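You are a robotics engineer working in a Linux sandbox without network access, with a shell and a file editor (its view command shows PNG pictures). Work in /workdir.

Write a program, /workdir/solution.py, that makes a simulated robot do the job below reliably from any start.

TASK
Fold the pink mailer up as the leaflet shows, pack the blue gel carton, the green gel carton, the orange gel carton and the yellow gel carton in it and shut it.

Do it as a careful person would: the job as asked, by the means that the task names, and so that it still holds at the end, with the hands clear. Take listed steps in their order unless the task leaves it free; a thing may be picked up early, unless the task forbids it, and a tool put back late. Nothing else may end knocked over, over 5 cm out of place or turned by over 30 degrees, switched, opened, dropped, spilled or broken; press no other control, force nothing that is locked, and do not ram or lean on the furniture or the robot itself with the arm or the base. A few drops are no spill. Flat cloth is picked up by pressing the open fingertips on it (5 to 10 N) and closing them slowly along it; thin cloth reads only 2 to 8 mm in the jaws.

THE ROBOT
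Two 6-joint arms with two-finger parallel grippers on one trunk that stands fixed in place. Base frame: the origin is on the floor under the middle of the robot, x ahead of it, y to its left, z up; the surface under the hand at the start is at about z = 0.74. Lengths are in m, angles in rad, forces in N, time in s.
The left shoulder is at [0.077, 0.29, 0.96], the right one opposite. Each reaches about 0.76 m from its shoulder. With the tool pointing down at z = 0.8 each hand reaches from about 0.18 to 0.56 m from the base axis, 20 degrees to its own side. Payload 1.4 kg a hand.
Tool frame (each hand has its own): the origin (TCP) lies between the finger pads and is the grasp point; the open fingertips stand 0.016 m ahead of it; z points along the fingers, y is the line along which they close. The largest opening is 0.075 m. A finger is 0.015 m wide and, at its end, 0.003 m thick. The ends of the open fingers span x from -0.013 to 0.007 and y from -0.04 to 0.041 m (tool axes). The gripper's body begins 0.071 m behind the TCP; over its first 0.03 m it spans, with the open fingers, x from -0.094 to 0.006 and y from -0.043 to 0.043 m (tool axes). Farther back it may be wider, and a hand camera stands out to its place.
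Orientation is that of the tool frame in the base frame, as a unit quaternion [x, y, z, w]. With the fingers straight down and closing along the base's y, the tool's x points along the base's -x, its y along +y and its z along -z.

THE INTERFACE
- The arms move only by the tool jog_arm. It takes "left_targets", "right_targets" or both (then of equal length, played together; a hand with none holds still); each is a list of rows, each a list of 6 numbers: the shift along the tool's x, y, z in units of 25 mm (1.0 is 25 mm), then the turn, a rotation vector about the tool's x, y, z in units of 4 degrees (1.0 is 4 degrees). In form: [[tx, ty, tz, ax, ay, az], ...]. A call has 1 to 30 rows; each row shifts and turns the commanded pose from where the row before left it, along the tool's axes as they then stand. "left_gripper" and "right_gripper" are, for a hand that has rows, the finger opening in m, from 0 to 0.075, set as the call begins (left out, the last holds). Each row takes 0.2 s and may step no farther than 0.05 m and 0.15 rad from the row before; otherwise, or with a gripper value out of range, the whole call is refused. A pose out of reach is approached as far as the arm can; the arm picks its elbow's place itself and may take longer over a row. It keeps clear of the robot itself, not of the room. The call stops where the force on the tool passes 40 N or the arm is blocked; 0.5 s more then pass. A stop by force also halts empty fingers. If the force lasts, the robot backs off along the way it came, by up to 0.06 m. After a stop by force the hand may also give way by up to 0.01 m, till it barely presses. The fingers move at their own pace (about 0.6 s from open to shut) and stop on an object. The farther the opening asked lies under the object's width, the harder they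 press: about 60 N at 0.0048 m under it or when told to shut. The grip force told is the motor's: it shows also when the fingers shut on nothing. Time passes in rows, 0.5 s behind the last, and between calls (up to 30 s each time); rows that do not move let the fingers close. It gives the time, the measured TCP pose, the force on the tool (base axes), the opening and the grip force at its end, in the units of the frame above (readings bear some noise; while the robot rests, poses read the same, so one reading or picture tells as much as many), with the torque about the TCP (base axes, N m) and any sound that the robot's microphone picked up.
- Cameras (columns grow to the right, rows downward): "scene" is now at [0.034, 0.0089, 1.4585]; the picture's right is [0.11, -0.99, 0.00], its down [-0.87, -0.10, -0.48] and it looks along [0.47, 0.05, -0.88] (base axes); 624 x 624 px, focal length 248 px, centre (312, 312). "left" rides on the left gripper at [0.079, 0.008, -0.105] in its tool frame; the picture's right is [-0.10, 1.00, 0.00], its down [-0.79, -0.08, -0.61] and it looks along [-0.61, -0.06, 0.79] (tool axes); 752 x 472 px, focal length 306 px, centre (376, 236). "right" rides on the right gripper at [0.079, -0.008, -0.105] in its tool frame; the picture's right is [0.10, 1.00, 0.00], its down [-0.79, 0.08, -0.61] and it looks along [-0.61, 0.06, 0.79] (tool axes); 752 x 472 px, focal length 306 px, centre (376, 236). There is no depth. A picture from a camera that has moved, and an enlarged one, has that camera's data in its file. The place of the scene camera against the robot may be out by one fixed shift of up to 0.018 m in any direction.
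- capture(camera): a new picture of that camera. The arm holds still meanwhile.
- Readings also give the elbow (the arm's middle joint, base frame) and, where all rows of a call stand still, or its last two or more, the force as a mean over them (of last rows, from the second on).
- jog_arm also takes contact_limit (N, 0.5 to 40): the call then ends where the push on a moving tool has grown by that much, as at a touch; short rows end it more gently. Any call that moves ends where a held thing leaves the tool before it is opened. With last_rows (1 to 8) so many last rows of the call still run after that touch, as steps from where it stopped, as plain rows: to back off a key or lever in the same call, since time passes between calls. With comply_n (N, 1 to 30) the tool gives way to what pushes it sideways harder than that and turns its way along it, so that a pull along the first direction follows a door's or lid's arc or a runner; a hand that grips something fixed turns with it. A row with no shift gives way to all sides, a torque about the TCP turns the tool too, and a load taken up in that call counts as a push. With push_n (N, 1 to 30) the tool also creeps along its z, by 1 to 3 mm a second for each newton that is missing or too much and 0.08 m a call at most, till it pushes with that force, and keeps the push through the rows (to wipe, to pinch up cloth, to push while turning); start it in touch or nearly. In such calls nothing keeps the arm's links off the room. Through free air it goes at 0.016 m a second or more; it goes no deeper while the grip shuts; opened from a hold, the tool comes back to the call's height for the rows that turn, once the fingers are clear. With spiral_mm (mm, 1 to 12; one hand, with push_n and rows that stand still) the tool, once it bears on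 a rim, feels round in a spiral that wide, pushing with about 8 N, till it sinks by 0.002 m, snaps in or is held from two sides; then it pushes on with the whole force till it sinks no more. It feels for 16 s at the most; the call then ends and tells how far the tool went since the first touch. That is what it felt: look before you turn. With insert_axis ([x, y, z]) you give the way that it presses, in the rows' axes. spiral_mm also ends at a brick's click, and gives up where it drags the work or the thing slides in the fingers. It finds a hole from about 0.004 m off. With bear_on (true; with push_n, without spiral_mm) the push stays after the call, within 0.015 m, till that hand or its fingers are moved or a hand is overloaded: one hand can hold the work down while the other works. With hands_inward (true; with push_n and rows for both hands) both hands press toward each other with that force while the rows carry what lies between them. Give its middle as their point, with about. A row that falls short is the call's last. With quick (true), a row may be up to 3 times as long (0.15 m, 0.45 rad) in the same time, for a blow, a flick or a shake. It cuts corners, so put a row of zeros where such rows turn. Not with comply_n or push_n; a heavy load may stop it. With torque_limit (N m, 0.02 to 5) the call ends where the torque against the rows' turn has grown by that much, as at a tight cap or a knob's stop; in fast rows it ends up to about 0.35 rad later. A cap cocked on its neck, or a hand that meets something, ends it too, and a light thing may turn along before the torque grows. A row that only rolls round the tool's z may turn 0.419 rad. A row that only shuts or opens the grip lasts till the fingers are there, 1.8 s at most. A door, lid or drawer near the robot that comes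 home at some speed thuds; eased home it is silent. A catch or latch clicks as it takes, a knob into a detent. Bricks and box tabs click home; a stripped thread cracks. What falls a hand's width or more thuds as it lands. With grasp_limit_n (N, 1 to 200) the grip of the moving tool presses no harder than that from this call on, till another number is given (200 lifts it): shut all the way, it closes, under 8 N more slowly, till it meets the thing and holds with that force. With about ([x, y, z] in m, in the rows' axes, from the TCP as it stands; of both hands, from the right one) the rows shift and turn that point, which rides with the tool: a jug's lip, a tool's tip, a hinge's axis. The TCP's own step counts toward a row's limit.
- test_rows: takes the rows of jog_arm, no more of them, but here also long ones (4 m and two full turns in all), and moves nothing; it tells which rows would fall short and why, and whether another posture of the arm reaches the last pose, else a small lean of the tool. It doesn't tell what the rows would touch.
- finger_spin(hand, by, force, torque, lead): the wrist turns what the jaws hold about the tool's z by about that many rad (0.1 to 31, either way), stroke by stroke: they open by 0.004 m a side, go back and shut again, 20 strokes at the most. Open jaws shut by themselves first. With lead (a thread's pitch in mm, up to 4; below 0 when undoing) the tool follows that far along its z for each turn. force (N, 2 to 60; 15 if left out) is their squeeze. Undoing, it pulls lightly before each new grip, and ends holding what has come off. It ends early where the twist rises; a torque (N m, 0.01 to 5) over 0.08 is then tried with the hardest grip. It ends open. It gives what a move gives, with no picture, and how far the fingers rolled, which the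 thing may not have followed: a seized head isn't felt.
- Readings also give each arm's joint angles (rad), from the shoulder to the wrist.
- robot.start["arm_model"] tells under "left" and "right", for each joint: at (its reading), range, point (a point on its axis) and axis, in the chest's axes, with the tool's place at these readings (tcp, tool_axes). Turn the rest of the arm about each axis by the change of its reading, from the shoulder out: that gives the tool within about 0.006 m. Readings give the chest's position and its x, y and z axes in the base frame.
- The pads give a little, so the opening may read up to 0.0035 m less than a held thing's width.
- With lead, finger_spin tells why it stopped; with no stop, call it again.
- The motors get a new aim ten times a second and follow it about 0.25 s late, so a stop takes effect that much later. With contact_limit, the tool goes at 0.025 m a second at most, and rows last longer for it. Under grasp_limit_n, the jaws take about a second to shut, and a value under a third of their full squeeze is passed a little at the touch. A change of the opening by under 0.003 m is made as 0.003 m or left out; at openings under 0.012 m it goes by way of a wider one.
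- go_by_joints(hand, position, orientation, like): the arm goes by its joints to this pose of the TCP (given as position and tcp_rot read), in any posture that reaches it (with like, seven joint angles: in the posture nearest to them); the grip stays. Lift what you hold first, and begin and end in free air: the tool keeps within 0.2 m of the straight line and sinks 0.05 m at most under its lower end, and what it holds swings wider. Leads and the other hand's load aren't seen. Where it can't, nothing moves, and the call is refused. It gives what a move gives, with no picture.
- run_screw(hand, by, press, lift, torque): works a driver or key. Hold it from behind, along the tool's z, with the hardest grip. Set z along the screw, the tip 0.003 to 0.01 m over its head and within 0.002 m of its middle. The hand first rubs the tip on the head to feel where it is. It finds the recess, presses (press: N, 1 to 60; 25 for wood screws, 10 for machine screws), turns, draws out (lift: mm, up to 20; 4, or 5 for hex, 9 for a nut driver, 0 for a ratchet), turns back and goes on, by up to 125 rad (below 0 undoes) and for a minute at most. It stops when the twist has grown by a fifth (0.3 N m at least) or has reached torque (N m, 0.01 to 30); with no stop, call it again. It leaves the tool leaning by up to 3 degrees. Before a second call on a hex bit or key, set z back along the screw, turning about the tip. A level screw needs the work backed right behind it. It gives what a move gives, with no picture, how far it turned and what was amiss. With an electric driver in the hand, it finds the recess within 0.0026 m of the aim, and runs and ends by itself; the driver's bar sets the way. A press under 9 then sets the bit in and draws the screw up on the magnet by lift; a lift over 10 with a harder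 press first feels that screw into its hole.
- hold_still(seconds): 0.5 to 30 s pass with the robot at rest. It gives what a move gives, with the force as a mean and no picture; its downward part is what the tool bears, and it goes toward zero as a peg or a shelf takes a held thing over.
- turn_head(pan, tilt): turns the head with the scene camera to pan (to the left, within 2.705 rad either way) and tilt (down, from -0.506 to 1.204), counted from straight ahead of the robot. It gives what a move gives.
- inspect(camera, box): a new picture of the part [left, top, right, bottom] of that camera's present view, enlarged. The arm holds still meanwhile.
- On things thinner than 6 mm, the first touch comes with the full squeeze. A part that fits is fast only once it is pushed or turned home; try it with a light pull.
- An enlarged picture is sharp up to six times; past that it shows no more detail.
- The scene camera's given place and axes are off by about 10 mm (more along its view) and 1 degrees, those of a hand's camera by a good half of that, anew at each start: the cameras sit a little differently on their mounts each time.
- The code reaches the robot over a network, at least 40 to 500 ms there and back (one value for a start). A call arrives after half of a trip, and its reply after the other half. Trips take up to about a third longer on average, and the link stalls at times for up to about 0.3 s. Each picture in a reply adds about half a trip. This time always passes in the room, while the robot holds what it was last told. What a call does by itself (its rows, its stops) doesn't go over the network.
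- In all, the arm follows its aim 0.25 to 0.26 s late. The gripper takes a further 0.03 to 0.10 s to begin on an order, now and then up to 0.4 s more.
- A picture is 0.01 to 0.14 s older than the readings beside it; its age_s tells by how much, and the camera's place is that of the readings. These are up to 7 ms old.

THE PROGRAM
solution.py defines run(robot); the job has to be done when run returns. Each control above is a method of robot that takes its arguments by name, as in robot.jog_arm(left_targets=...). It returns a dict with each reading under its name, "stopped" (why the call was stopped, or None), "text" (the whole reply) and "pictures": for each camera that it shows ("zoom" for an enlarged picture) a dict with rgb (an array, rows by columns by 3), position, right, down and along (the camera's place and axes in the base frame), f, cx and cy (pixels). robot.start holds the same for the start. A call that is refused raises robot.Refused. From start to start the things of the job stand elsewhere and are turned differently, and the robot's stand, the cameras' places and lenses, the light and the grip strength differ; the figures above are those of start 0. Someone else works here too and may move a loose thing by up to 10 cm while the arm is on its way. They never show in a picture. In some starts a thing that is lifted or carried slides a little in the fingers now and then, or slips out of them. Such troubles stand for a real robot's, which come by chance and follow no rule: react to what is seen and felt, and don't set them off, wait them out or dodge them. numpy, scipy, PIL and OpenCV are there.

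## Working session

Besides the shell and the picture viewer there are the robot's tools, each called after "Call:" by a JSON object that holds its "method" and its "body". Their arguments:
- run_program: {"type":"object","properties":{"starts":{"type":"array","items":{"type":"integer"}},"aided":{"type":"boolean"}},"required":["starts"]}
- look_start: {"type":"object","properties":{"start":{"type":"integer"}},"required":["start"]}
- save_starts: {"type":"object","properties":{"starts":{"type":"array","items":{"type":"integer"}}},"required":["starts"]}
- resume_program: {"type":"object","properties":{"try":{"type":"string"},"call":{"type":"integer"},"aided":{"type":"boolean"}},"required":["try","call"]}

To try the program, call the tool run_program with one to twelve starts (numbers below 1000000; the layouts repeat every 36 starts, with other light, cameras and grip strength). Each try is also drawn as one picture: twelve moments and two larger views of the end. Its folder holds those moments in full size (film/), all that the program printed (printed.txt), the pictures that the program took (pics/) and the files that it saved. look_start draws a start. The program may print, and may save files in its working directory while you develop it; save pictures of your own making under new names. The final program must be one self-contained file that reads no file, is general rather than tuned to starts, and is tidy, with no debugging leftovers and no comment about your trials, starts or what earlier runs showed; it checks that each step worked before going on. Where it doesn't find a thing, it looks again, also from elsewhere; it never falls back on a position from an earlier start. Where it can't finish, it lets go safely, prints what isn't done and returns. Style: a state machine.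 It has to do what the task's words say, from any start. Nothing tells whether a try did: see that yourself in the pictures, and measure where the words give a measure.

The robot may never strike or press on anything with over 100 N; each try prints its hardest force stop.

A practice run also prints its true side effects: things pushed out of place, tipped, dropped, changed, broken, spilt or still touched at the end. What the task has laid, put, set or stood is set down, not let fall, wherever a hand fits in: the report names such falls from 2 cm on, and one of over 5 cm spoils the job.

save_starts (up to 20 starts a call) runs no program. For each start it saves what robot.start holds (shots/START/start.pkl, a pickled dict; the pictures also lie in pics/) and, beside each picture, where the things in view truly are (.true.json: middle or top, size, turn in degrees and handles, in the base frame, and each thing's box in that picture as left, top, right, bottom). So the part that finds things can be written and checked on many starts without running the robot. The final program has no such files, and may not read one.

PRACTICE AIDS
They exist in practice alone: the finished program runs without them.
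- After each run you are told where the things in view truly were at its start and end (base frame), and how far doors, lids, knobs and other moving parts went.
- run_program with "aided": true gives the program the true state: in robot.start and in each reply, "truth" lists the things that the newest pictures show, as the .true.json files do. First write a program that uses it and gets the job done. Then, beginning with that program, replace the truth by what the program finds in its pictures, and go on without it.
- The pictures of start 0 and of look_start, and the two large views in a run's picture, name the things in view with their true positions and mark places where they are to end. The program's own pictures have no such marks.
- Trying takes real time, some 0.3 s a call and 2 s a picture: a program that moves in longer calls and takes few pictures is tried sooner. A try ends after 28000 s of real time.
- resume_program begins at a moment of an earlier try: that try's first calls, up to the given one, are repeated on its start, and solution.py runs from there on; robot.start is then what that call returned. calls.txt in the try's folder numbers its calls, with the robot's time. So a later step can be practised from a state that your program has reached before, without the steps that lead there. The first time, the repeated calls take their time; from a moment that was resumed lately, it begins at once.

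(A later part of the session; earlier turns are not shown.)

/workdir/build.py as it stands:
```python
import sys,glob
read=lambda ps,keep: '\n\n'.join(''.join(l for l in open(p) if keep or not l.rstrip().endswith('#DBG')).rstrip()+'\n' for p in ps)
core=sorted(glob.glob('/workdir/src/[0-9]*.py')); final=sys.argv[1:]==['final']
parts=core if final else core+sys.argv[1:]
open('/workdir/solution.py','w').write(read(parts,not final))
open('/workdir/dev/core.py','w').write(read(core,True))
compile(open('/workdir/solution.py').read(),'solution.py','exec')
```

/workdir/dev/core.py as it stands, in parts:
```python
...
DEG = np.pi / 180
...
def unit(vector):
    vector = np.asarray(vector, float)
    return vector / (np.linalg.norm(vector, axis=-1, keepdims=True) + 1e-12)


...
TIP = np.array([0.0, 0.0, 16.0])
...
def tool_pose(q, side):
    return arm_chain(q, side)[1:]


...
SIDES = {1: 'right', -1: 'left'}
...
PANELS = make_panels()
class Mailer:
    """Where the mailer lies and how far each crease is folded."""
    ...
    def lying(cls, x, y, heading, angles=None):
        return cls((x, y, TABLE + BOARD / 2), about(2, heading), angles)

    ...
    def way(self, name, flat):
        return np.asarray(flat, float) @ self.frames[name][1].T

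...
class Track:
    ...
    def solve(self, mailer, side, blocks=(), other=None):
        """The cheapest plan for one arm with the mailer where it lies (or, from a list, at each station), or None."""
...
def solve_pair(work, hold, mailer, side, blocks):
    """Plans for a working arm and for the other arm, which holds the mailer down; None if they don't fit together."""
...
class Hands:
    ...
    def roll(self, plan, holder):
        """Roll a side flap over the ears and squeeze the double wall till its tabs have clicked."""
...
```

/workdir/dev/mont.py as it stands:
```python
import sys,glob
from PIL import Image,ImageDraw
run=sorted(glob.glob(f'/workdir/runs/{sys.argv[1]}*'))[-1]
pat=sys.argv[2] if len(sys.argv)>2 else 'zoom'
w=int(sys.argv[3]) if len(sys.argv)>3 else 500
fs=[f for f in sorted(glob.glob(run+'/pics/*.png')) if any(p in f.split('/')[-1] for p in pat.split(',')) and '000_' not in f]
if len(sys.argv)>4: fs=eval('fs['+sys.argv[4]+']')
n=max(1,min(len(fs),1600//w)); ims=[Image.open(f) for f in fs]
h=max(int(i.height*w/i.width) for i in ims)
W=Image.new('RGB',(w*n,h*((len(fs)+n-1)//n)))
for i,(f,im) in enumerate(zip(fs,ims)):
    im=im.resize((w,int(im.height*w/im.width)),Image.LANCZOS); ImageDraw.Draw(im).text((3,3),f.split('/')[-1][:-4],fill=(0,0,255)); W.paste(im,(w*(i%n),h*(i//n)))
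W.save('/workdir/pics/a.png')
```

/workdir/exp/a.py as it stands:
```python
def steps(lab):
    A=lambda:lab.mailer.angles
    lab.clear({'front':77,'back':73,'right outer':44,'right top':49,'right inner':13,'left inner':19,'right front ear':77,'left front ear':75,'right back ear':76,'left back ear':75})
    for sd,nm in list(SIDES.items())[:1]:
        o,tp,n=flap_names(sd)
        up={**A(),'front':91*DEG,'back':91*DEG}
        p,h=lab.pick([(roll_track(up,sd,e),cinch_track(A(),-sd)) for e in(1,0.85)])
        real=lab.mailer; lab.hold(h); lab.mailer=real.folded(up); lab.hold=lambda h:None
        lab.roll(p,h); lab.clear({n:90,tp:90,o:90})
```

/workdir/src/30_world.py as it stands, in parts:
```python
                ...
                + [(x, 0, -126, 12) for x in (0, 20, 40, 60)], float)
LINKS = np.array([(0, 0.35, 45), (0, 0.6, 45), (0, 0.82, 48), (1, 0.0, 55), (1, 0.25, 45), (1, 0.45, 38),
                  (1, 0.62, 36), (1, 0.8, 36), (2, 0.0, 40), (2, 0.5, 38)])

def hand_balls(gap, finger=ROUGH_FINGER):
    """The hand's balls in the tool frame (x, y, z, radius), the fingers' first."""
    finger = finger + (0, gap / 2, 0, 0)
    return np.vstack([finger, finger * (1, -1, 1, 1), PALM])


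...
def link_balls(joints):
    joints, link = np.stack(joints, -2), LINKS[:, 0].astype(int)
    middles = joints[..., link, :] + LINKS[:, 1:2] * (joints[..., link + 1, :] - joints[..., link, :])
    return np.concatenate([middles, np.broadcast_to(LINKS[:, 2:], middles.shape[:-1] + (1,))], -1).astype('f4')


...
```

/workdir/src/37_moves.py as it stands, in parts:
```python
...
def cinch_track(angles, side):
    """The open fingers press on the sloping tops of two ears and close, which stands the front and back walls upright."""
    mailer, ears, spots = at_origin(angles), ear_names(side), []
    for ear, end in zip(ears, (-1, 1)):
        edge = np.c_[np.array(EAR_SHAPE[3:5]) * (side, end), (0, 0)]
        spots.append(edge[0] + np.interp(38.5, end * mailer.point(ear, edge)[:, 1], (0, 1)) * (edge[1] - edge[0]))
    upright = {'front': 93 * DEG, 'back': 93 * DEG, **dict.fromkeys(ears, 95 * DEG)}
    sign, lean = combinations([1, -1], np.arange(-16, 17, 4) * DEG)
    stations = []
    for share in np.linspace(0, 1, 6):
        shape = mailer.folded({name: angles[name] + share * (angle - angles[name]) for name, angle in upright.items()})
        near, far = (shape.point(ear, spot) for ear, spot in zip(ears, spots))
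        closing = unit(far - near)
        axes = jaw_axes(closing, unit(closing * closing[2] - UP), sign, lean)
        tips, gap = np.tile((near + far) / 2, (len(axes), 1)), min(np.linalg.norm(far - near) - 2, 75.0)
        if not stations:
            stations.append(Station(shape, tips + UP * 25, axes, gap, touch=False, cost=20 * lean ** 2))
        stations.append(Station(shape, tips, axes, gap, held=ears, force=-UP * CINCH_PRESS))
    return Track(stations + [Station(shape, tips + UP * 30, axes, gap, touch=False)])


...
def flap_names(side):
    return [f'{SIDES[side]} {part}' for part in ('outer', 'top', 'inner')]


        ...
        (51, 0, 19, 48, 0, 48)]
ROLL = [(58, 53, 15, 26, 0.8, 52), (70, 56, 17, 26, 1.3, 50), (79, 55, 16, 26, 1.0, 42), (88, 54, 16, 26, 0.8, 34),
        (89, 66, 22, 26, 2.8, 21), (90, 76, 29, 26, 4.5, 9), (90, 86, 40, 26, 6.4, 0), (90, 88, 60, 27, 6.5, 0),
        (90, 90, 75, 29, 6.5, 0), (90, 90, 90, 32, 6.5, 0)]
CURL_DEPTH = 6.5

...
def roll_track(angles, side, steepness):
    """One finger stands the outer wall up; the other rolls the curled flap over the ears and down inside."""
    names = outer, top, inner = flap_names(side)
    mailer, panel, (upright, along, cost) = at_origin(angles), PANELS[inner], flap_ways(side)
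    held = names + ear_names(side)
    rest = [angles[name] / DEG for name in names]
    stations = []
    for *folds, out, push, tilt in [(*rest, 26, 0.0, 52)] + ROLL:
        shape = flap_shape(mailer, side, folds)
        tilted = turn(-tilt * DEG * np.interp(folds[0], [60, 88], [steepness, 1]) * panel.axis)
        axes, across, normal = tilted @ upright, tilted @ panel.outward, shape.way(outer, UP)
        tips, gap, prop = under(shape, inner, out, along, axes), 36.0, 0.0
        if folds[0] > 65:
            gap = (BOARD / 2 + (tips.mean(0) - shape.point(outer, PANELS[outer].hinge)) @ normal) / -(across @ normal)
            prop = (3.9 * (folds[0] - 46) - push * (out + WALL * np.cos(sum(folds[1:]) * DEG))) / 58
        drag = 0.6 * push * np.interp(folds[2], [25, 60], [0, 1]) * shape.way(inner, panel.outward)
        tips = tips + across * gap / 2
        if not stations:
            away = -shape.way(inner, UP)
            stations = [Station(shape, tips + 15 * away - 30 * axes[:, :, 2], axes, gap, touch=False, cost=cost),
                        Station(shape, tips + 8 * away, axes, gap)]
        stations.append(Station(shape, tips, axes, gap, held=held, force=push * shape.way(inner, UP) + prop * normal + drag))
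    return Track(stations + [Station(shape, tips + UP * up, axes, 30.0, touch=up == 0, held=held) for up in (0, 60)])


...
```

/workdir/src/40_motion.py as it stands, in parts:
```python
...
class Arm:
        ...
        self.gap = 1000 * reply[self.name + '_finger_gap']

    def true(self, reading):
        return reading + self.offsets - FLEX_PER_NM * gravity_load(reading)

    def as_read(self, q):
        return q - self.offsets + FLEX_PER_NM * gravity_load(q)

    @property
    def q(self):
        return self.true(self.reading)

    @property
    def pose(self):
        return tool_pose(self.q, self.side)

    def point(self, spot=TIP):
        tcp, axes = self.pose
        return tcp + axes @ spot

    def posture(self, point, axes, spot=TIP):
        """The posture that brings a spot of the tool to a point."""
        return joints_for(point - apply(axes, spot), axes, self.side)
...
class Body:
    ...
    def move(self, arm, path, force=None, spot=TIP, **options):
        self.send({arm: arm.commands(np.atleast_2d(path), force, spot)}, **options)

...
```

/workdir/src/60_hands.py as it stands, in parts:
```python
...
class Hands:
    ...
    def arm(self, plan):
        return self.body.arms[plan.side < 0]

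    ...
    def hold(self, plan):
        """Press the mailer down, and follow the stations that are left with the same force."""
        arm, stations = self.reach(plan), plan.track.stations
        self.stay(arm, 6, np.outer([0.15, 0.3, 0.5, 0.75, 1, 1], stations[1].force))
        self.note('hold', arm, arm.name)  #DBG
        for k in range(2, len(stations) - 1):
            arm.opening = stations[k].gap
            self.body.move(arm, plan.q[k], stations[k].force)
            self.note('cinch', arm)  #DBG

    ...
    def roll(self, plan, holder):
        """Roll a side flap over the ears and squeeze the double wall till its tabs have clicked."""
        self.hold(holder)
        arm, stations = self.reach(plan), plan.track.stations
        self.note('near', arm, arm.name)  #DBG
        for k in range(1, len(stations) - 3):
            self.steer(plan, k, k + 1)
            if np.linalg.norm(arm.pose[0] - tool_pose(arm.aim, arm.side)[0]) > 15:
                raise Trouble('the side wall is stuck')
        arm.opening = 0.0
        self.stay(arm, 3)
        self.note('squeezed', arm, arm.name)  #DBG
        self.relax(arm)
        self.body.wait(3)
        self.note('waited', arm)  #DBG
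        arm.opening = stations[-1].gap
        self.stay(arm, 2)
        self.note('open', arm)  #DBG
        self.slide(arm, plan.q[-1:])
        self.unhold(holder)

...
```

View /workdir/pics/a.png

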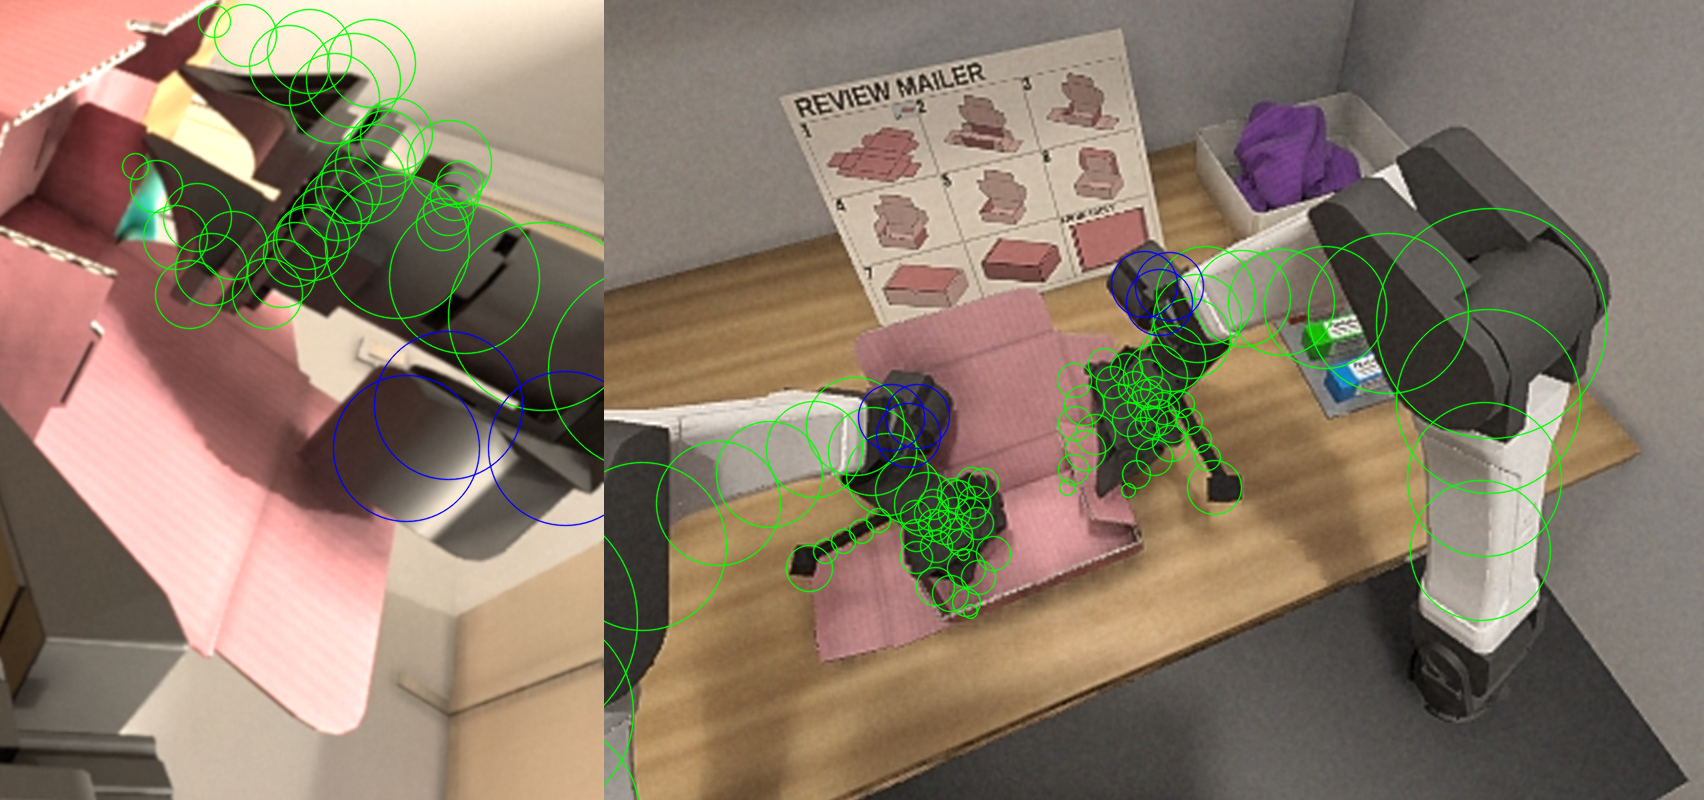

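```bash
cd /workdir
python3 - <<'E'
s=open('src/30_world.py').read()
a=s.index("LINKS = np.array("); b=s.index("def hand_balls")
s=s[:a]+'''# The link, how far along it, how far above it, and the radius.
LINKS = np.array([(0, 0.35, 0, 45), (0, 0.6, 0, 45), (0, 0.82, 0, 48), (1, 0.0, 0, 55), (1, 0.0, 55, 50), (1, 0.25, 30, 55),
                  (1, 0.45, 25, 40), (1, 0.62, 15, 38), (1, 0.8, 8, 36), (2, 0.0, 0, 40), (2, 0.5, 0, 38),
                  (2, 0.1, 35, 38), (2, 0.5, 62, 37), (2, 1.0, 48, 33), (2, 1.0, 72, 37)])


'''+s[b:]
s=s.replace('''    middles = joints[..., link, :] + LINKS[:, 1:2] * (joints[..., link + 1, :] - joints[..., link, :])
    return np.concatenate([middles, np.broadcast_to(LINKS[:, 2:], middles.shape[:-1] + (1,))], -1).astype('f4')''',
'''    spans = np.diff(joints, axis=-2)
    above = unit(np.cross(spans, np.cross(spans[..., :1, :], spans[..., 1:2, :])))
    middles = joints[..., link, :] + LINKS[:, 1:2] * spans[..., link, :] + LINKS[:, 2:3] * above[..., link, :]
    return np.concatenate([middles, np.broadcast_to(LINKS[:, 3:], middles.shape[:-1] + (1,))], -1).astype('f4')''')
open('src/30_world.py','w').write(s)
s=open('src/37_moves.py').read()
a=s.index("ROLL = ["); b=s.index("CURL_DEPTH")
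s=s[:a]+'''ROLL = [(58, 53, 15, 34, 0.7, 52), (70, 55, 16, 34, 1.1, 50), (79, 53, 16, 34, 0.8, 42), (88, 51, 15, 34, 0.5, 34),
        (90, 64, 21, 34, 2.0, 22), (90, 76, 28, 34, 3.3, 11), (90, 86, 36, 35, 4.7, 0), (90, 88, 52, 42, 4.0, 0),
        (90, 86, 64, 50, 3.4, 0), (90, 84, 78, 53, 3.4, 0), (90, 90, 90, 53, 3.4, 0)]
'''+s[b:]
s=s.replace("[(*rest, 26, 0.0, 52)]","[(*rest, 34, 0.0, 52)]").replace("axes), 36.0, 0.0","axes), 44.0, 0.0")
s=s.replace("        drag = 0.6 * push * np.interp(folds[2], [25, 60], [0, 1]) * shape.way(inner, panel.outward)\n","").replace(" + prop * normal + drag))"," + prop * normal))")
s=s.replace("np.arange(-16, 17, 4) * DEG)\n    stations = []","np.arange(-20, 21, 4) * DEG)\n    stations = []")
open('src/37_moves.py','w').write(s)
E
python3 build.py exp/common.py exp/a.py; cat dev/feas.py; cat > dev/f3.py <<'E'
from feas import *
D=lambda **k:{**dict.fromkeys(PANELS,0.0),**{n.replace('_',' '):v*DEG for n,v in k.items()}}
ears=dict(left_front_ear=75,left_back_ear=75,right_front_ear=75,right_back_ear=75)
for sd,nm in SIDES.items():
    A=D(front=78,back=73,left_inner=19,right_inner=19,**ears); o,t,n=flap_names(sd); A.update({o:44*DEG,t:49*DEG,n:13*DEG})
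    up={**A,'front':91*DEG,'back':91*DEG}
    rs=[roll_track(up,sd,e) for e in(1,0.85)]; c=cinch_track(A,-sd)
    print(nm,'first: rows x, cols y  (roll/cinch/pair)')
    for lid in(-15,0,15):
        print('lid',lid)
        for x in(340,380,420):
            row=[]
            for y in(-150,-100,-50,0,50,100,150):
                m=Mailer.lying(x,y,(lid-90)*DEG,A)
                a=min([p.cost for p in[r.solve(m,-sd) for r in rs] if p],default=9); b=c.solve(m,sd); b=b.cost if b else 9
                ps=[solve_pair(r,c,m,-sd,[]) for r in rs] if a<9 and b<9 else []
                row.append('%.1f/%.1f/%.1f'%(a,b,min([p[0].cost+p[1].cost for p in ps if p],default=9)))
            print(x,' '.join(row).replace('9.0',' - '))
E
cd dev && time python3 f3.py
```

```text
import sys,time,pickle; sys.path.insert(0,'/workdir/dev')
from core import *
np.set_printoptions(suppress=True,precision=1,linewidth=200)
def shapes_of(t,idx=None):
    n=len(t.stations); return [t.stations[i].mailer for i in (idx or [0,n//3,n//2,n-5,n-1])]
def grid(us,vs): return [(u,v) for u in us for v in vs]
def steps():
    S={}; A={}
    S['pry back']=[(pry_track({},'back',60.6,[-117.,117],50*DEG),None)]
    S['pry back60']=[(pry_track({},'back',60.6,[-117.,117],62*DEG),None)]
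    for rest,first in((20,40),(30,50),(36,56)):
        S[f'back{rest}']=[(wall_track({'back':rest*DEG},'back',nm+' back ear',[(sd*u,v) for u in(112,124) for v in(100,)],-sd*np.arange(-80,81,10)*DEG,first*DEG),None) for sd,nm in SIDES.items()]
    S['pry front']=[(pry_track(A,'front',63,[-90.,-60,-30,0,30,60,90],50*DEG),None)]
    for rest,first in((20,40),(30,50)):
        S[f'front{rest}']=[(wall_track({'front':rest*DEG},'front','front',[(u,-100) for u in(-80,-40,0,40,80)],np.arange(-60,61,15)*DEG,first*DEG),None)]
    A['back']=83*DEG
    S['pry frontB']=[(pry_track(A,'front',63,[-90.,-60,-30,0,30,60,90],50*DEG),None)]
    S[f'front30B']=[(wall_track({**A,'front':30*DEG},'front','front',[(u,-100) for u in(-80,-40,0,40,80)],np.arange(-60,61,15)*DEG,50*DEG),None)]
    return S
def best(opts,m,blocks=()):
    out=[]
    for t,h in opts:
        for side in(1,-1):
            if h is None:
                p=t.solve(m,side,blocks)
                if p: out.append((p.cost,side))
            else:
                p=solve_pair(t,h,m,side,blocks)
                if p: out.append((p[0].cost+p[1].cost,side))
    return min(out) if out else None
def table(S,places,lids):
    names=list(S)
    print(' '*18,' '.join(f'{n.replace("left","L").replace("right","R").replace("front","F").replace("back","B").replace(" ","")[:7]:>7s}' for n in names))
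    for x,y in places:
      for lid in lids:
        m=Mailer.lying(x,y,(lid-90)*DEG); t0=time.time(); row=[]
        for n in names:
            b=best(S[n],m); row.append('   -   ' if b is None else f'{b[0]:6.2f}{"LR"[b[1]<0]}')
        print(f'{x:4d}{y:5d} lid{lid:4d} ',' '.join(row),f'{time.time()-t0:.1f}s',flush=True)
def counts(S):
    for k,o in S.items():
        print(k,[[int(np.isfinite(s.cost).sum()) for s in t.stations]+[int(np.isfinite(t.cost[0]).sum())] for t,h in o],[np.isfinite(h.cost).sum(1)[0] for t,h in o if h])
if __name__=='__main__':
    S=steps(); counts(S); table(S,[(400,-70),(350,0),(380,80),(340,150),(300,200)],[0,30,60,90])
def why(t,m,side,blocks=(),other=None):
    """per station: ways left after hand room / joints / arm room"""
    out=[]; shift=m.place*(1,1,0); sc=Scene(m,blocks,other)
    for k,s in enumerate(t.stations):
        w=np.flatnonzero(np.isfinite(t.cost[k])); q=joints_for(s.tcp[w]@m.axes.T+shift,m.axes@s.axes[w],side)
        ok=joint_room(q)>LEAST_JOINT_ROOM
        if not ok.any():
            r=np.nan_to_num(np.minimum(q-JOINT_LOW,JOINT_HIGH-q),nan=-9); i=r.min(1).argmax() if len(r) else None
            out.append('none' if i is None else 'far' if r[i].min()==-9 else f'j{r[i].argmin()}'); continue
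        c=Track.arm_cost(s,w[ok],sc,side,q[ok]); out.append(f'{ok.sum()}/{np.isfinite(c).sum()}')
    return ' '.join(out)
right first: rows x, cols y  (roll/cinch/pair)
lid -15
340  - /1.7/ -   - /0.8/ -   - /0.3/ -   - /0.2/ -   - /0.2/ -   - /0.1/ -   - /0.1/ - 
380  - /1.1/ -   - /0.5/ -   - /0.2/ -   - /0.2/ -   - /0.1/ -   - /0.1/ -   - /0.1/ - 
420 0.0/0.7/0.7 0.0/0.3/0.4 0.0/0.2/0.4 0.0/0.2/0.4 0.0/0.1/0.7 0.0/0.1/0.7 0.0/0.1/0.7
lid 0
340  - / - / -   - / - / -   - / - / -  0.3/1.1/1.5 0.1/0.4/0.5 0.0/0.2/0.6 0.0/0.1/0.7
380 0.0/ - / -  0.0/ - / -  0.0/ - / -  0.0/0.9/0.9 0.0/0.3/0.5 0.0/0.2/0.3 0.0/0.1/0.6
420 0.0/ - / -  0.0/ - / -  0.0/1.7/1.7 0.0/0.6/0.7 0.0/0.2/0.3 0.0/0.2/0.2 0.0/0.1/0.5
lid 15
340 0.0/ - / -  0.0/ - / -  0.0/ - / -  0.0/ - / -  0.0/ - / -  0.0/0.9/0.9 0.0/0.2/0.3
380 0.0/ - / -  0.0/ - / -  0.0/ - / -  0.0/ - / -  0.0/ - / -  0.0/0.8/0.8 0.0/0.2/0.3
420 0.0/ - / -  0.0/ - / -  0.0/ - / -  0.0/ - / -  0.0/ - / -  0.0/0.8/0.8 0.0/0.2/0.3
left first: rows x, cols y  (roll/cinch/pair)
lid -15
340 0.0/0.2/0.3 0.0/0.9/0.9 0.0/ - / -  0.0/ - / -  0.0/ - / -  0.0/ - / -  0.0/ - / - 
380 0.0/0.2/0.3 0.0/0.8/0.8 0.0/ - / -  0.0/ - / -  0.0/ - / -  0.0/ - / -  0.0/ - / - 
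420 0.0/0.2/0.3 0.0/0.8/0.8 0.0/ - / -  0.0/ - / -  0.0/ - / -  0.0/ - / -  0.0/ - / - 
lid 0
340 0.0/0.1/0.7 0.0/0.2/0.6 0.1/0.4/0.5 0.3/1.1/1.5  - / - / -   - / - / -   - / - / - 
380 0.0/0.1/0.6 0.0/0.2/0.3 0.0/0.3/0.5 0.0/0.9/0.9 0.0/ - / -  0.0/ - / -  0.0/ - / - 
420 0.0/0.1/0.5 0.0/0.2/0.2 0.0/0.2/0.3 0.0/0.6/0.7 0.0/1.7/1.7 0.0/ - / -  0.0/ - / - 
lid 15
340  - /0.1/ -   - /0.1/ -   - /0.2/ -   - /0.2/ -   - /0.3/ -   - /0.8/ -   - /1.7/ - 
380  - /0.1/ -   - /0.1/ -   - /0.1/ -   - /0.2/ -   - /0.2/ -   - /0.5/ -   - /1.1/ - 
420 0.0/0.1/0.7 0.0/0.1/0.7 0.0/0.1/0.7 0.0/0.2/0.4 0.0/0.2/0.4 0.0/0.3/0.4 0.0/0.7/0.7
real	0m20.243s
user	0m20.367s
sys	0m0.115s
```

```bash
cd /workdir && python3 - <<'E'
s=open('src/60_hands.py').read()
s=s.replace('''        for k in range(2, len(stations) - 1):
            arm.opening = stations[k].gap
            self.body.move(arm, plan.q[k], stations[k].force)
''','''        across, force = self.mailer.axes[:, 0], stations[1].force
        for k in range(2, len(stations) - 1):
            force = force + across * np.clip(0.35 * (arm.lag @ across), -1.5, 1.5)
            arm.opening = stations[k].gap
            self.body.move(arm, plan.q[k], force)
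''')
s=s.replace("if np.linalg.norm(arm.pose[0] - tool_pose(arm.aim, arm.side)[0]) > 15:","if np.linalg.norm(arm.lag) > 15:")
open('src/60_hands.py','w').write(s)
s=open('src/40_motion.py').read()
s=s.replace('''    def point(self, spot=TIP):''','''    @property
    def lag(self):
        """From where the fingertips are to where they are meant to be."""
        tcp, axes = tool_pose(self.aim, self.side)
        return tcp + axes @ TIP - self.point()

    def point(self, spot=TIP):''')
open('src/40_motion.py','w').write(s)
E
python3 build.py exp/common.py exp/a.py && python3 dev/mock.py 7 @380,0,0 | grep -v "^ at\|cinch"
```

```text
seen [380.   0.] lid 0.0  t 7.6000000000000005
seen [380.   0.] lid 0.0 front=77 back=73 RfrontE=77 RbackE=76 Router=44 Rtop=49 Rinner=13 LfrontE=75 LbackE=75 Linner=19 guessed ['front', 'back', 'right outer', 'right top', 'right inner', 'left inner', 'right front ear', 'left front ear', 'right back ear', 'left back ear'] t 7.6000000000000005
plan right cost 0.01 tip [163.8 -20.   67.7] z [-7.2  4.1 -5.6] x [-3.2 -9.1 -2.5]
plan left cost 0.82 tip [-113.6   -0.5   62.1] z [ 2.1  0.1 -9.8] x [9.8 0.1 2.1]
 hold    l t16 gap 75.0 lag -28 -30 -37 rot -6 8 0 F 1 -0 -3 |  | moved 0 0 -0 0
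 near    r t26 gap 44.0 lag 0 -0 -0 rot -0 -0 -0 F -2 1 -2 |  | moved 0 0 -0 0
 squeezedr t50 gap 2.7 lag 0 2 1 rot 0 0 -0 F -0 1 -4 |  | moved 0 0 -0 0
 waited  r t55 gap 2.7 lag 0 1 0 rot 0 0 -0 F -0 1 -4 |  | moved 0 0 -0 0
 open    r t56 gap 30.0 lag 0 1 0 rot 0 0 -0 F -0 1 -4 |  | moved 0 0 -0 0
seen [380.   0.] lid 0.0 front=77 back=73 RfrontE=77 RbackE=76 Router=90 Rtop=90 Rinner=90 LfrontE=75 LbackE=75 Linner=19 guessed ['right inner', 'right top', 'right outer'] t 75.29999999999998
start 7 sim 75 calls 42 cpu 1.3
```

Call:
{"method": "resume_program", "body": {"try": "037_start7", "call": 426, "aided": true}}

```text
start 7: the program ran to its end; ended at 1057 s after 37 calls; force stops 0; side effects: box left front ear is still touched; box left back ear is still touched; box right side is still touched; box right inner is still touched; picture: runs/040_start7/film.png
truly, at the start (base frame, m): pink mailer middle [0.402, -0.069, 0.741], turned -71.0 degrees; blue gel carton middle [0.419, -0.454, 0.766], turned -90.0 degrees; pink mailer inside top [0.406, -0.068, 0.743], turned -71.0 degrees; green gel carton middle [0.489, -0.457, 0.766], turned -95.0 degrees; orange gel carton middle [0.559, -0.461, 0.766], turned -92.0 degrees; yellow gel carton middle [0.629, -0.465, 0.766], turned -96.0 degrees; pink mailer front wall middle [0.309, -0.1, 0.741], turned to 0.0 degrees (shut 90.0, open 0.0); pink mailer left front ear middle [0.267, 0.028, 0.741], turned to -0.0 degrees (shut 90.0, open 0.0); pink mailer left outer wall middle [0.357, 0.064, 0.741], turned to 0.0 degrees (shut 90.0, open 0.0); pink mailer left wall top middle [0.346, 0.097, 0.741], turned to 0.0 degrees (shut 90.0, open 0.0); pink mailer left inner wall middle [0.335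, 0.129, 0.741], turned to 0.0 degrees (shut 90.0, open 0.0); pink mailer right front ear middle [0.353, -0.227, 0.741], turned to -0.0 degrees (shut 90.0, open 0.0); pink mailer back wall middle [0.495, -0.038, 0.741], turned to -0.0 degrees (shut 90.0, open 0.0); pink mailer left back ear middle [0.451, 0.09, 0.741], turned to 0.0 degrees (shut 90.0, open 0.0); pink mailer right outer wall middle [0.446, -0.202, 0.741], turned to 0.0 degrees (shut 90.0, open 0.0); pink mailer right wall top middle [0.458, -0.235, 0.741], turned to 0.0 degrees (shut 90.0, open 0.0)
truly, at the end (base frame, m): pink mailer middle [0.373, -0.005, 0.741], turned -83.0 degrees; pink mailer inside top [0.377, -0.005, 0.743], turned -83.0 degrees; green gel carton middle [0.489, -0.457, 0.766], turned -95.0 degrees; orange gel carton middle [0.559, -0.461, 0.766], turned -92.0 degrees; yellow gel carton middle [0.629, -0.465, 0.766], turned -96.0 degrees; pink mailer right inner wall middle [0.382, -0.083, 0.794], turned to 97.3 degrees (shut 90.0, open 0.0); pink mailer right wall top middle [0.386, -0.11, 0.808], turned to 23.7 degrees (shut 90.0, open 0.0); pink mailer left back ear middle [0.407, 0.097, 0.778], turned to 104.2 degrees (shut 90.0, open 0.0); pink mailer right front ear middle [0.347, -0.103, 0.771], turned to 110.5 degrees (shut 90.0, open 0.0); pink mailer right outer wall middle [0.386, -0.112, 0.773], turned to 91.0 degrees (shut 90.0, open 0.0); pink mailer left front ear middle [0.325, 0.096, 0.771], turned to 87.3 degrees (shut 90.0, open 0.0); pink mailer left outer wall middle [0.357, 0.134, 0.742], turned to 0.1 degrees (shut 90.0, open 0.0); pink mailer left wall top middle [0.352, 0.168, 0.742], turned to 0.3 degrees (shut 90.0, open 0.0); pink mailer front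 wall middle [0.308, -0.013, 0.773], turned to 91.7 degrees (shut 90.0, open 0.0); pink mailer left lid wing middle [0.457, 0.126, 0.867], turned to 0.3 degrees (shut 90.0, open 0.0); pink mailer left inner wall middle [0.349, 0.201, 0.752], turned to 18.6 degrees (shut 90.0, open 0.0)
truly, parts that move: pink mailer front wall turns from 90 (shut) to 0 (open) degrees: 0 at the start, 0 to 92 on the way, 91.7 at the end; pink mailer left front ear turns from 90 (shut) to 0 (open) degrees: -0 at the start, -0 to 87.3 on the way, 87.3 at the end; pink mailer left outer wall turns from 90 (shut) to 0 (open) degrees: 0 at the start, 0 to 0.6 on the way, 0.1 at the end; pink mailer left wall top turns from 90 (shut) to 0 (open) degrees: 0 at the start, 0 to 0.3 on the way, 0.3 at the end; pink mailer left inner wall turns from 90 (shut) to 0 (open) degrees: 0 at the start, 0 to 18.6 on the way, 18.6 at the end; pink mailer right front ear turns from 90 (shut) to 0 (open) degrees: -0 at the start, -0 to 110.5 on the way, 110.5 at the end; pink mailer back wall turns from 90 (shut) to 0 (open) degrees: -0 at the start, -0 to 72.6 on the way, 72.4 at the end; pink mailer left back ear turns from 90 (shut) to 0 (open) degrees: 0 at the start, 0 to 104.2 on the way, 104.2 at the end
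seen [380.   0.] lid 0.0  t 998.2
seen [380.   0.] lid 0.0 front=77 back=73 RfrontE=77 RbackE=76 Router=44 Rtop=49 Rinner=13 LfrontE=75 LbackE=75 Linner=19 guessed ['front', 'back', 'right outer', 'right top', 'right inner', 'left inner', 'right front ear', 'left front ear', 'right back ear', 'left back ear'] t 998.2
plan right cost 0.01 tip [163.8 -20.   67.7] z [-7.2  4.1 -5.6] x [-3.2 -9.1 -2.5]
plan left cost 0.82 tip [-113.6   -0.5   62.1] z [ 2.1  0.1 -9.8] x [9.8 0.1 2.1]
 hold    l t1014 gap 74.9 lag -15 -6 -13 rot -1 4 1 F 1 -1 -9 | front=92 LfrontE=55 | moved 2 -5 1 3
 cinch   l t1016 gap 65.7 lag -11 -4 -14 rot -1 3 1 F 2 -1 -12 | LfrontE=64 | moved 3 -6 1 3
 cinch   l t1018 gap 57.4 lag -5 -8 -14 rot -2 2 1 F 2 -1 -10 | LfrontE=71 LbackE=79 | moved 6 -7 1 5
 cinch   l t1020 gap 49.4 lag -1 -7 -14 rot -2 1 0 F 3 -1 -10 | LfrontE=78 LbackE=88 | moved 6 -7 -0 5
 cinch   l t1021 gap 42.2 lag -2 -7 -13 rot -2 1 0 F 3 -1 -10 | LfrontE=80 LbackE=90 | moved 7 -8 -0 5
 cinch   l t1023 gap 35.0 lag -2 -6 -12 rot -1 1 -0 F 4 -1 -11 | LfrontE=81 LbackE=94 | moved 7 -9 -0 5
 near    r t1035 gap 43.7 lag -0 1 1 rot 0 -0 0 F -2 1 -2 | RfrontE=88 Router=47 LfrontE=82 LbackE=96 | moved 7 -9 -0 6
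 at 2    r t1037 gap 43.7 lag 0 -1 -1 rot -0 0 0 F -3 1 -3 | Router=51 Rinner=15 | moved 7 -9 -0 6
 at 3    r t1041 gap 43.7 lag 0 -1 -0 rot 0 -0 -0 F -2 1 -1 | RbackE=80 Router=64 Rtop=52 Rinner=16 | moved 7 -9 -0 6
 at 4    r t1044 gap 43.7 lag -0 0 -1 rot 0 -0 0 F -1 0 -0 | RfrontE=89 RbackE=86 Router=80 Rtop=50 LfrontE=83 LbackE=96 | moved 7 -9 1 6
 at 5    r t1046 gap 43.7 lag -0 -1 0 rot -0 -0 0 F -1 -0 0 | back=72 RbackE=92 Router=87 Rtop=48 | moved 7 -9 1 5
 at 6    r t1048 gap 41.0 lag 6 -2 -2 rot -1 -1 -1 F -5 1 -2 | RfrontE=90 RbackE=97 Router=90 Rtop=45 Rinner=26 | moved 7 -9 2 6
 at 7    r t1051 gap 44.5 lag 5 2 1 rot 1 -1 -1 F -7 1 -7 | back=73 RbackE=96 Rtop=43 Rinner=43 LfrontE=85 LbackE=100 | moved 5 -7 -0 7
 at 8    r t1053 gap 44.5 lag 4 3 4 rot 1 -1 -0 F -6 1 -8 | RbackE=94 Rtop=34 Rinner=68 | moved 5 -7 -0 7
 at 9    r t1055 gap 42.2 lag 3 3 7 rot 0 -0 -0 F -5 1 -11 | back=74 RfrontE=105 RbackE=93 Rtop=26 Rinner=89 LfrontE=87 LbackE=103 | moved 5 -7 -0 7
 at 10   r t1057 gap 40.7 lag 2 4 18 rot 1 -1 1 F -8 7 -27 | back=75 RfrontE=110 Rtop=24 Rinner=97 LbackE=104 | moved 5 -7 -0 7
TROUBLE the side wall is stuck
```

```bash
cd /workdir && python3 dev/mont.py 040 left,right 800
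```

```text
(no output)
```

View /workdir/pics/a.png

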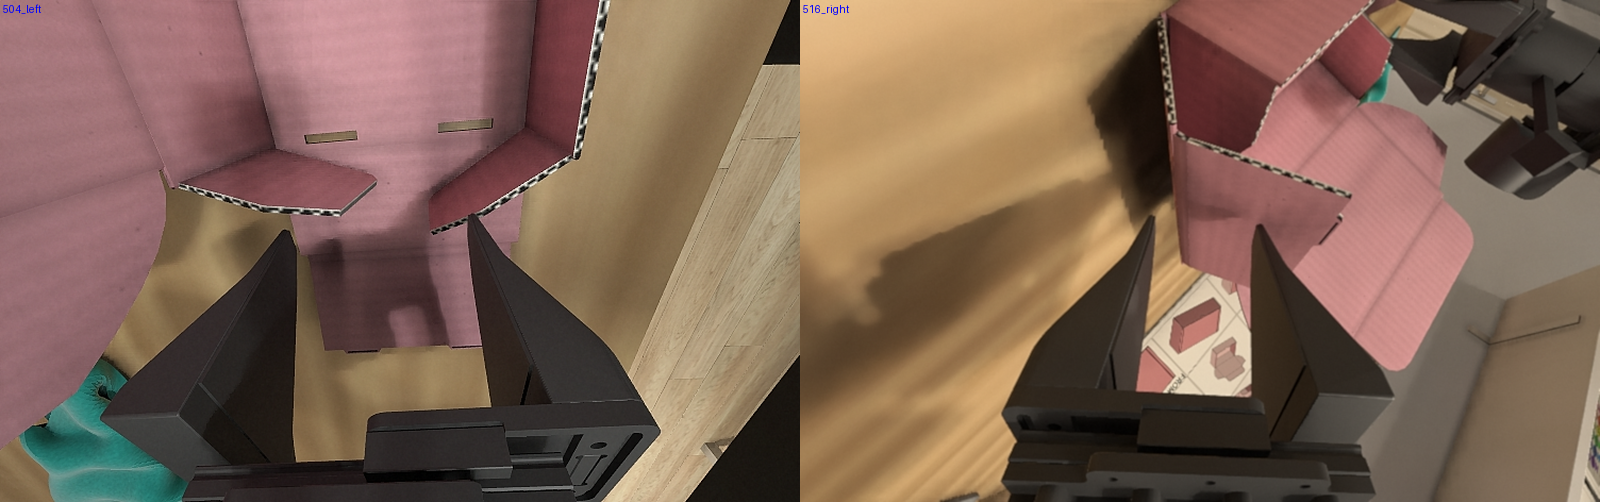

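```bash
cd /workdir
grep -l "14[0-9]\.\|=14[0-9]" runs/0[01]*/printed.txt runs/02*/printed.txt; for r in 013 014 015; do echo "== $r"; tail -25 runs/$r*/printed.txt | cut -c1-220; done; echo; grep -h "held\|at 1[0-9]\|off" runs/026*/printed.txt runs/029*/printed.txt | cut -c1-200
```

```text
runs/006_start7/printed.txt
runs/007_start7/printed.txt
runs/008_start7/printed.txt
runs/009_start7/printed.txt
runs/012_start3/printed.txt
runs/013_start3/printed.txt
runs/014_start3/printed.txt
runs/015_start3/printed.txt
runs/026_start7/printed.txt
runs/029_start7/printed.txt
== 013
[0.383 0.083 0.74 ]
[-0.1013  0.7212  2.4445 -0.4266  0.6943  0.5871] [ 0.447   0.5338  2.2034 -0.2913  0.3997  1.1347]
under [224.9 -48.6 -30.6] off [-3.  7.  1.] [0.0, -0.0, -0.0] [0.383, 0.082,
up [223.8 -50.1   1.6] off [-2.  8.  8.] [8.3, 3.9, 3.4] [0.383, 0.082,
in [221.4 -35.1   1.8] off [-16.  15.   8.] [7.4, 6.9, 6.5] [0.387, 0.083,
 190 z30 [190.7 -16.4  31.5] off [ 0. -3.  6.] [29.9, 8.0, 7.3] [0.387, 0.083,
   back [200.5 -21.5  11.3] off [-0.  2. -1.] [23.0, 5.7, 5.3] [0.387, 0.083,
 170 z40 [168.4 -19.8  39.5] off [-1.  1.  7.] [39.3, 8.6, 7.8] [0.387, 0.083,
   back [198.5 -20.8   9.3] off [2. 1. 1.] [26.2, 3.9, 3.7] [0.387, 0.083,
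 150 z45 [149.2 -20.1  45.1] off [-2.  1.  4.] [49.0, 7.4, 6.9] [0.387, 0.083,
   back [200.2 -20.9  11.1] off [-0.  1. -1.] [27.0, 2.6, 2.5] [0.387, 0.083,
 130 z50 [130.8 -19.7  49. ] off [-9.  2. 15.] [64.6, 1.3, 1.4] [0.387, 0.083,
   back [200.4 -22.3  10.8] off [-0.  2. -1.] [29.9, 1.3, 1.4] [0.387, 0.083,
 110 z50 [109.9 -18.2  49.6] off [-8.  0. 11.] [86.5, -0.7, -0.8] [0.387, 0.083,
   back [199.4 -20.3  13.7] off [ 1.  0. -4.] [41.8, 0.6, 0.3] [0.387, 0.083,
later [199.9 -19.8  13.8] off [ 0. -0. -4.] [41.8, 0.6, 0.3] [0.387, 0.082,
== 014
[-78.2 -31.8   4.6] [-0.8, 9.5, 26.9]
fold 90 [113.2  -0.8  46. ] off [-7.  9.  7.] [76.0, 1.4, 1.4] [0.385, 0.083,
   back [170.5   1.3  26.6] off [-0. -1. -2.] [49.0, 1.7, 1.5] [0.385, 0.083,
fold 110 [93.9 -0.6 45.6] off [-5.  3.  1.] [98.2, 0.1, -0.1] [0.385, 0.083,
   back [171.8   0.8  23.1] off [-2. -1.  2.] [49.4, 1.2, 0.9] [0.385, 0.083,
fold 130 [81.1 -0.4 38.5] off [-7.  0. -2.] [116.2, 0.5, 0.2] [0.385, 0.083,
   back [169.4   3.8  26.4] off [ 1. -4. -1.] [59.3, 0.5, 0.3] [0.385, 0.083,
fold 150 [67.4  1.5 28.8] off [-2. -5. -8.] [138.8, -0.2, -0.4] [0.385, 0.083,
   back [170.2   1.5  25.2] off [-0. -2. -0.] [74.1, -0.2, -0.4] [0.385, 0.082,
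fold 170 [67.3 -4.1 21.9] off [-21.  13. -33.] [141.7, -0.0, -0.2] [0.385, 0.082,
   back [168.4   1.4  25.4] off [ 2. -1. -0.] [81.2, -0.0, -0.2] [0.385, 0.082,
fold 180 [66.5 -4.1 20. ] off [-22.  13. -54.] [142.3, -0.0, -0.2] [0.386, 0.082,
   back [169.1  -0.1  25.7] off [ 1.  0. -1.] [83.4, -0.0, -0.2] [0.386, 0.082,
later [169.7   1.3  25.6] off [ 0. -1. -1.] [83.4, -0.0, -0.2] [0.386, 0.081,
== 015
[-74.3 -31.9   5.2] [-3.1, 8.9, 24.4]
100 0 81.5 81.5 rest 48.2 48.1
100 0 82.0 82.0 rest 47.2 47.1
100 10 83.3 83.6 rest 48.8 48.8
100 30 82.3 83.0 rest 49.2 49.1
100 90 81.7 84.7 rest 48.2 48.1
150 0 135.1 135.1 rest 68.3 68.3
150 10 137.6 138.2 rest 81.3 81.3
150 30 137.4 138.6 rest 81.9 81.9
150 90 138.4 139.1 rest 82.3 82.3
175 0 140.9 140.9 rest 82.8 82.8
175 30 140.9 140.9 rest 83.5 83.5

 off     l t60 gap 57.4 lag -1 0 -2 rot -0 -0 0 F -0 -1 -2 | front=23 | moved 0 0 1 -0
 held    l t102 gap 2.7 lag 2 -1 -5 rot -0 -0 -0 F -1 -5 10 | front=141 RfrontE=-10 LfrontE=-10 | moved -0 -1 -0 1
 off     l t113 gap 29.6 lag -0 0 -1 rot -0 -0 -0 F 6 1 -1 | front=84 | moved -3 0 1 1
 held    l t193 gap 0.0 lag -36 -9 -37 rot -2 9 2 F -0 3 8 | front=67 | moved 6 -12 1 4
 off     l t205 gap 30.0 lag 0 -1 -0 rot -0 0 0 F 1 3 -2 | front=67 | moved 6 -12 1 4
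 at 10   l t266 gap 2.3 lag -2 -3 -2 rot 1 1 -1 F -3 0 11 | front=83 back=138 LbackE=-18 | moved 3 -5 1 -2
 held    l t276 gap 2.3 lag -3 -2 -3 rot 1 1 -1 F 0 -0 9 | front=83 back=139 LbackE=-18 | moved 3 -5 1 -3
 at 14   l t283 gap 1.9 lag -2 1 -1 rot 0 1 1 F -2 -5 2 | front=83 back=81 Louter=2 | moved 6 2 4 -0
 off     l t287 gap 30.0 lag -0 -1 -1 rot -0 -0 0 F 3 2 -2 | front=83 back=80 | moved 6 2 -0 -0
```

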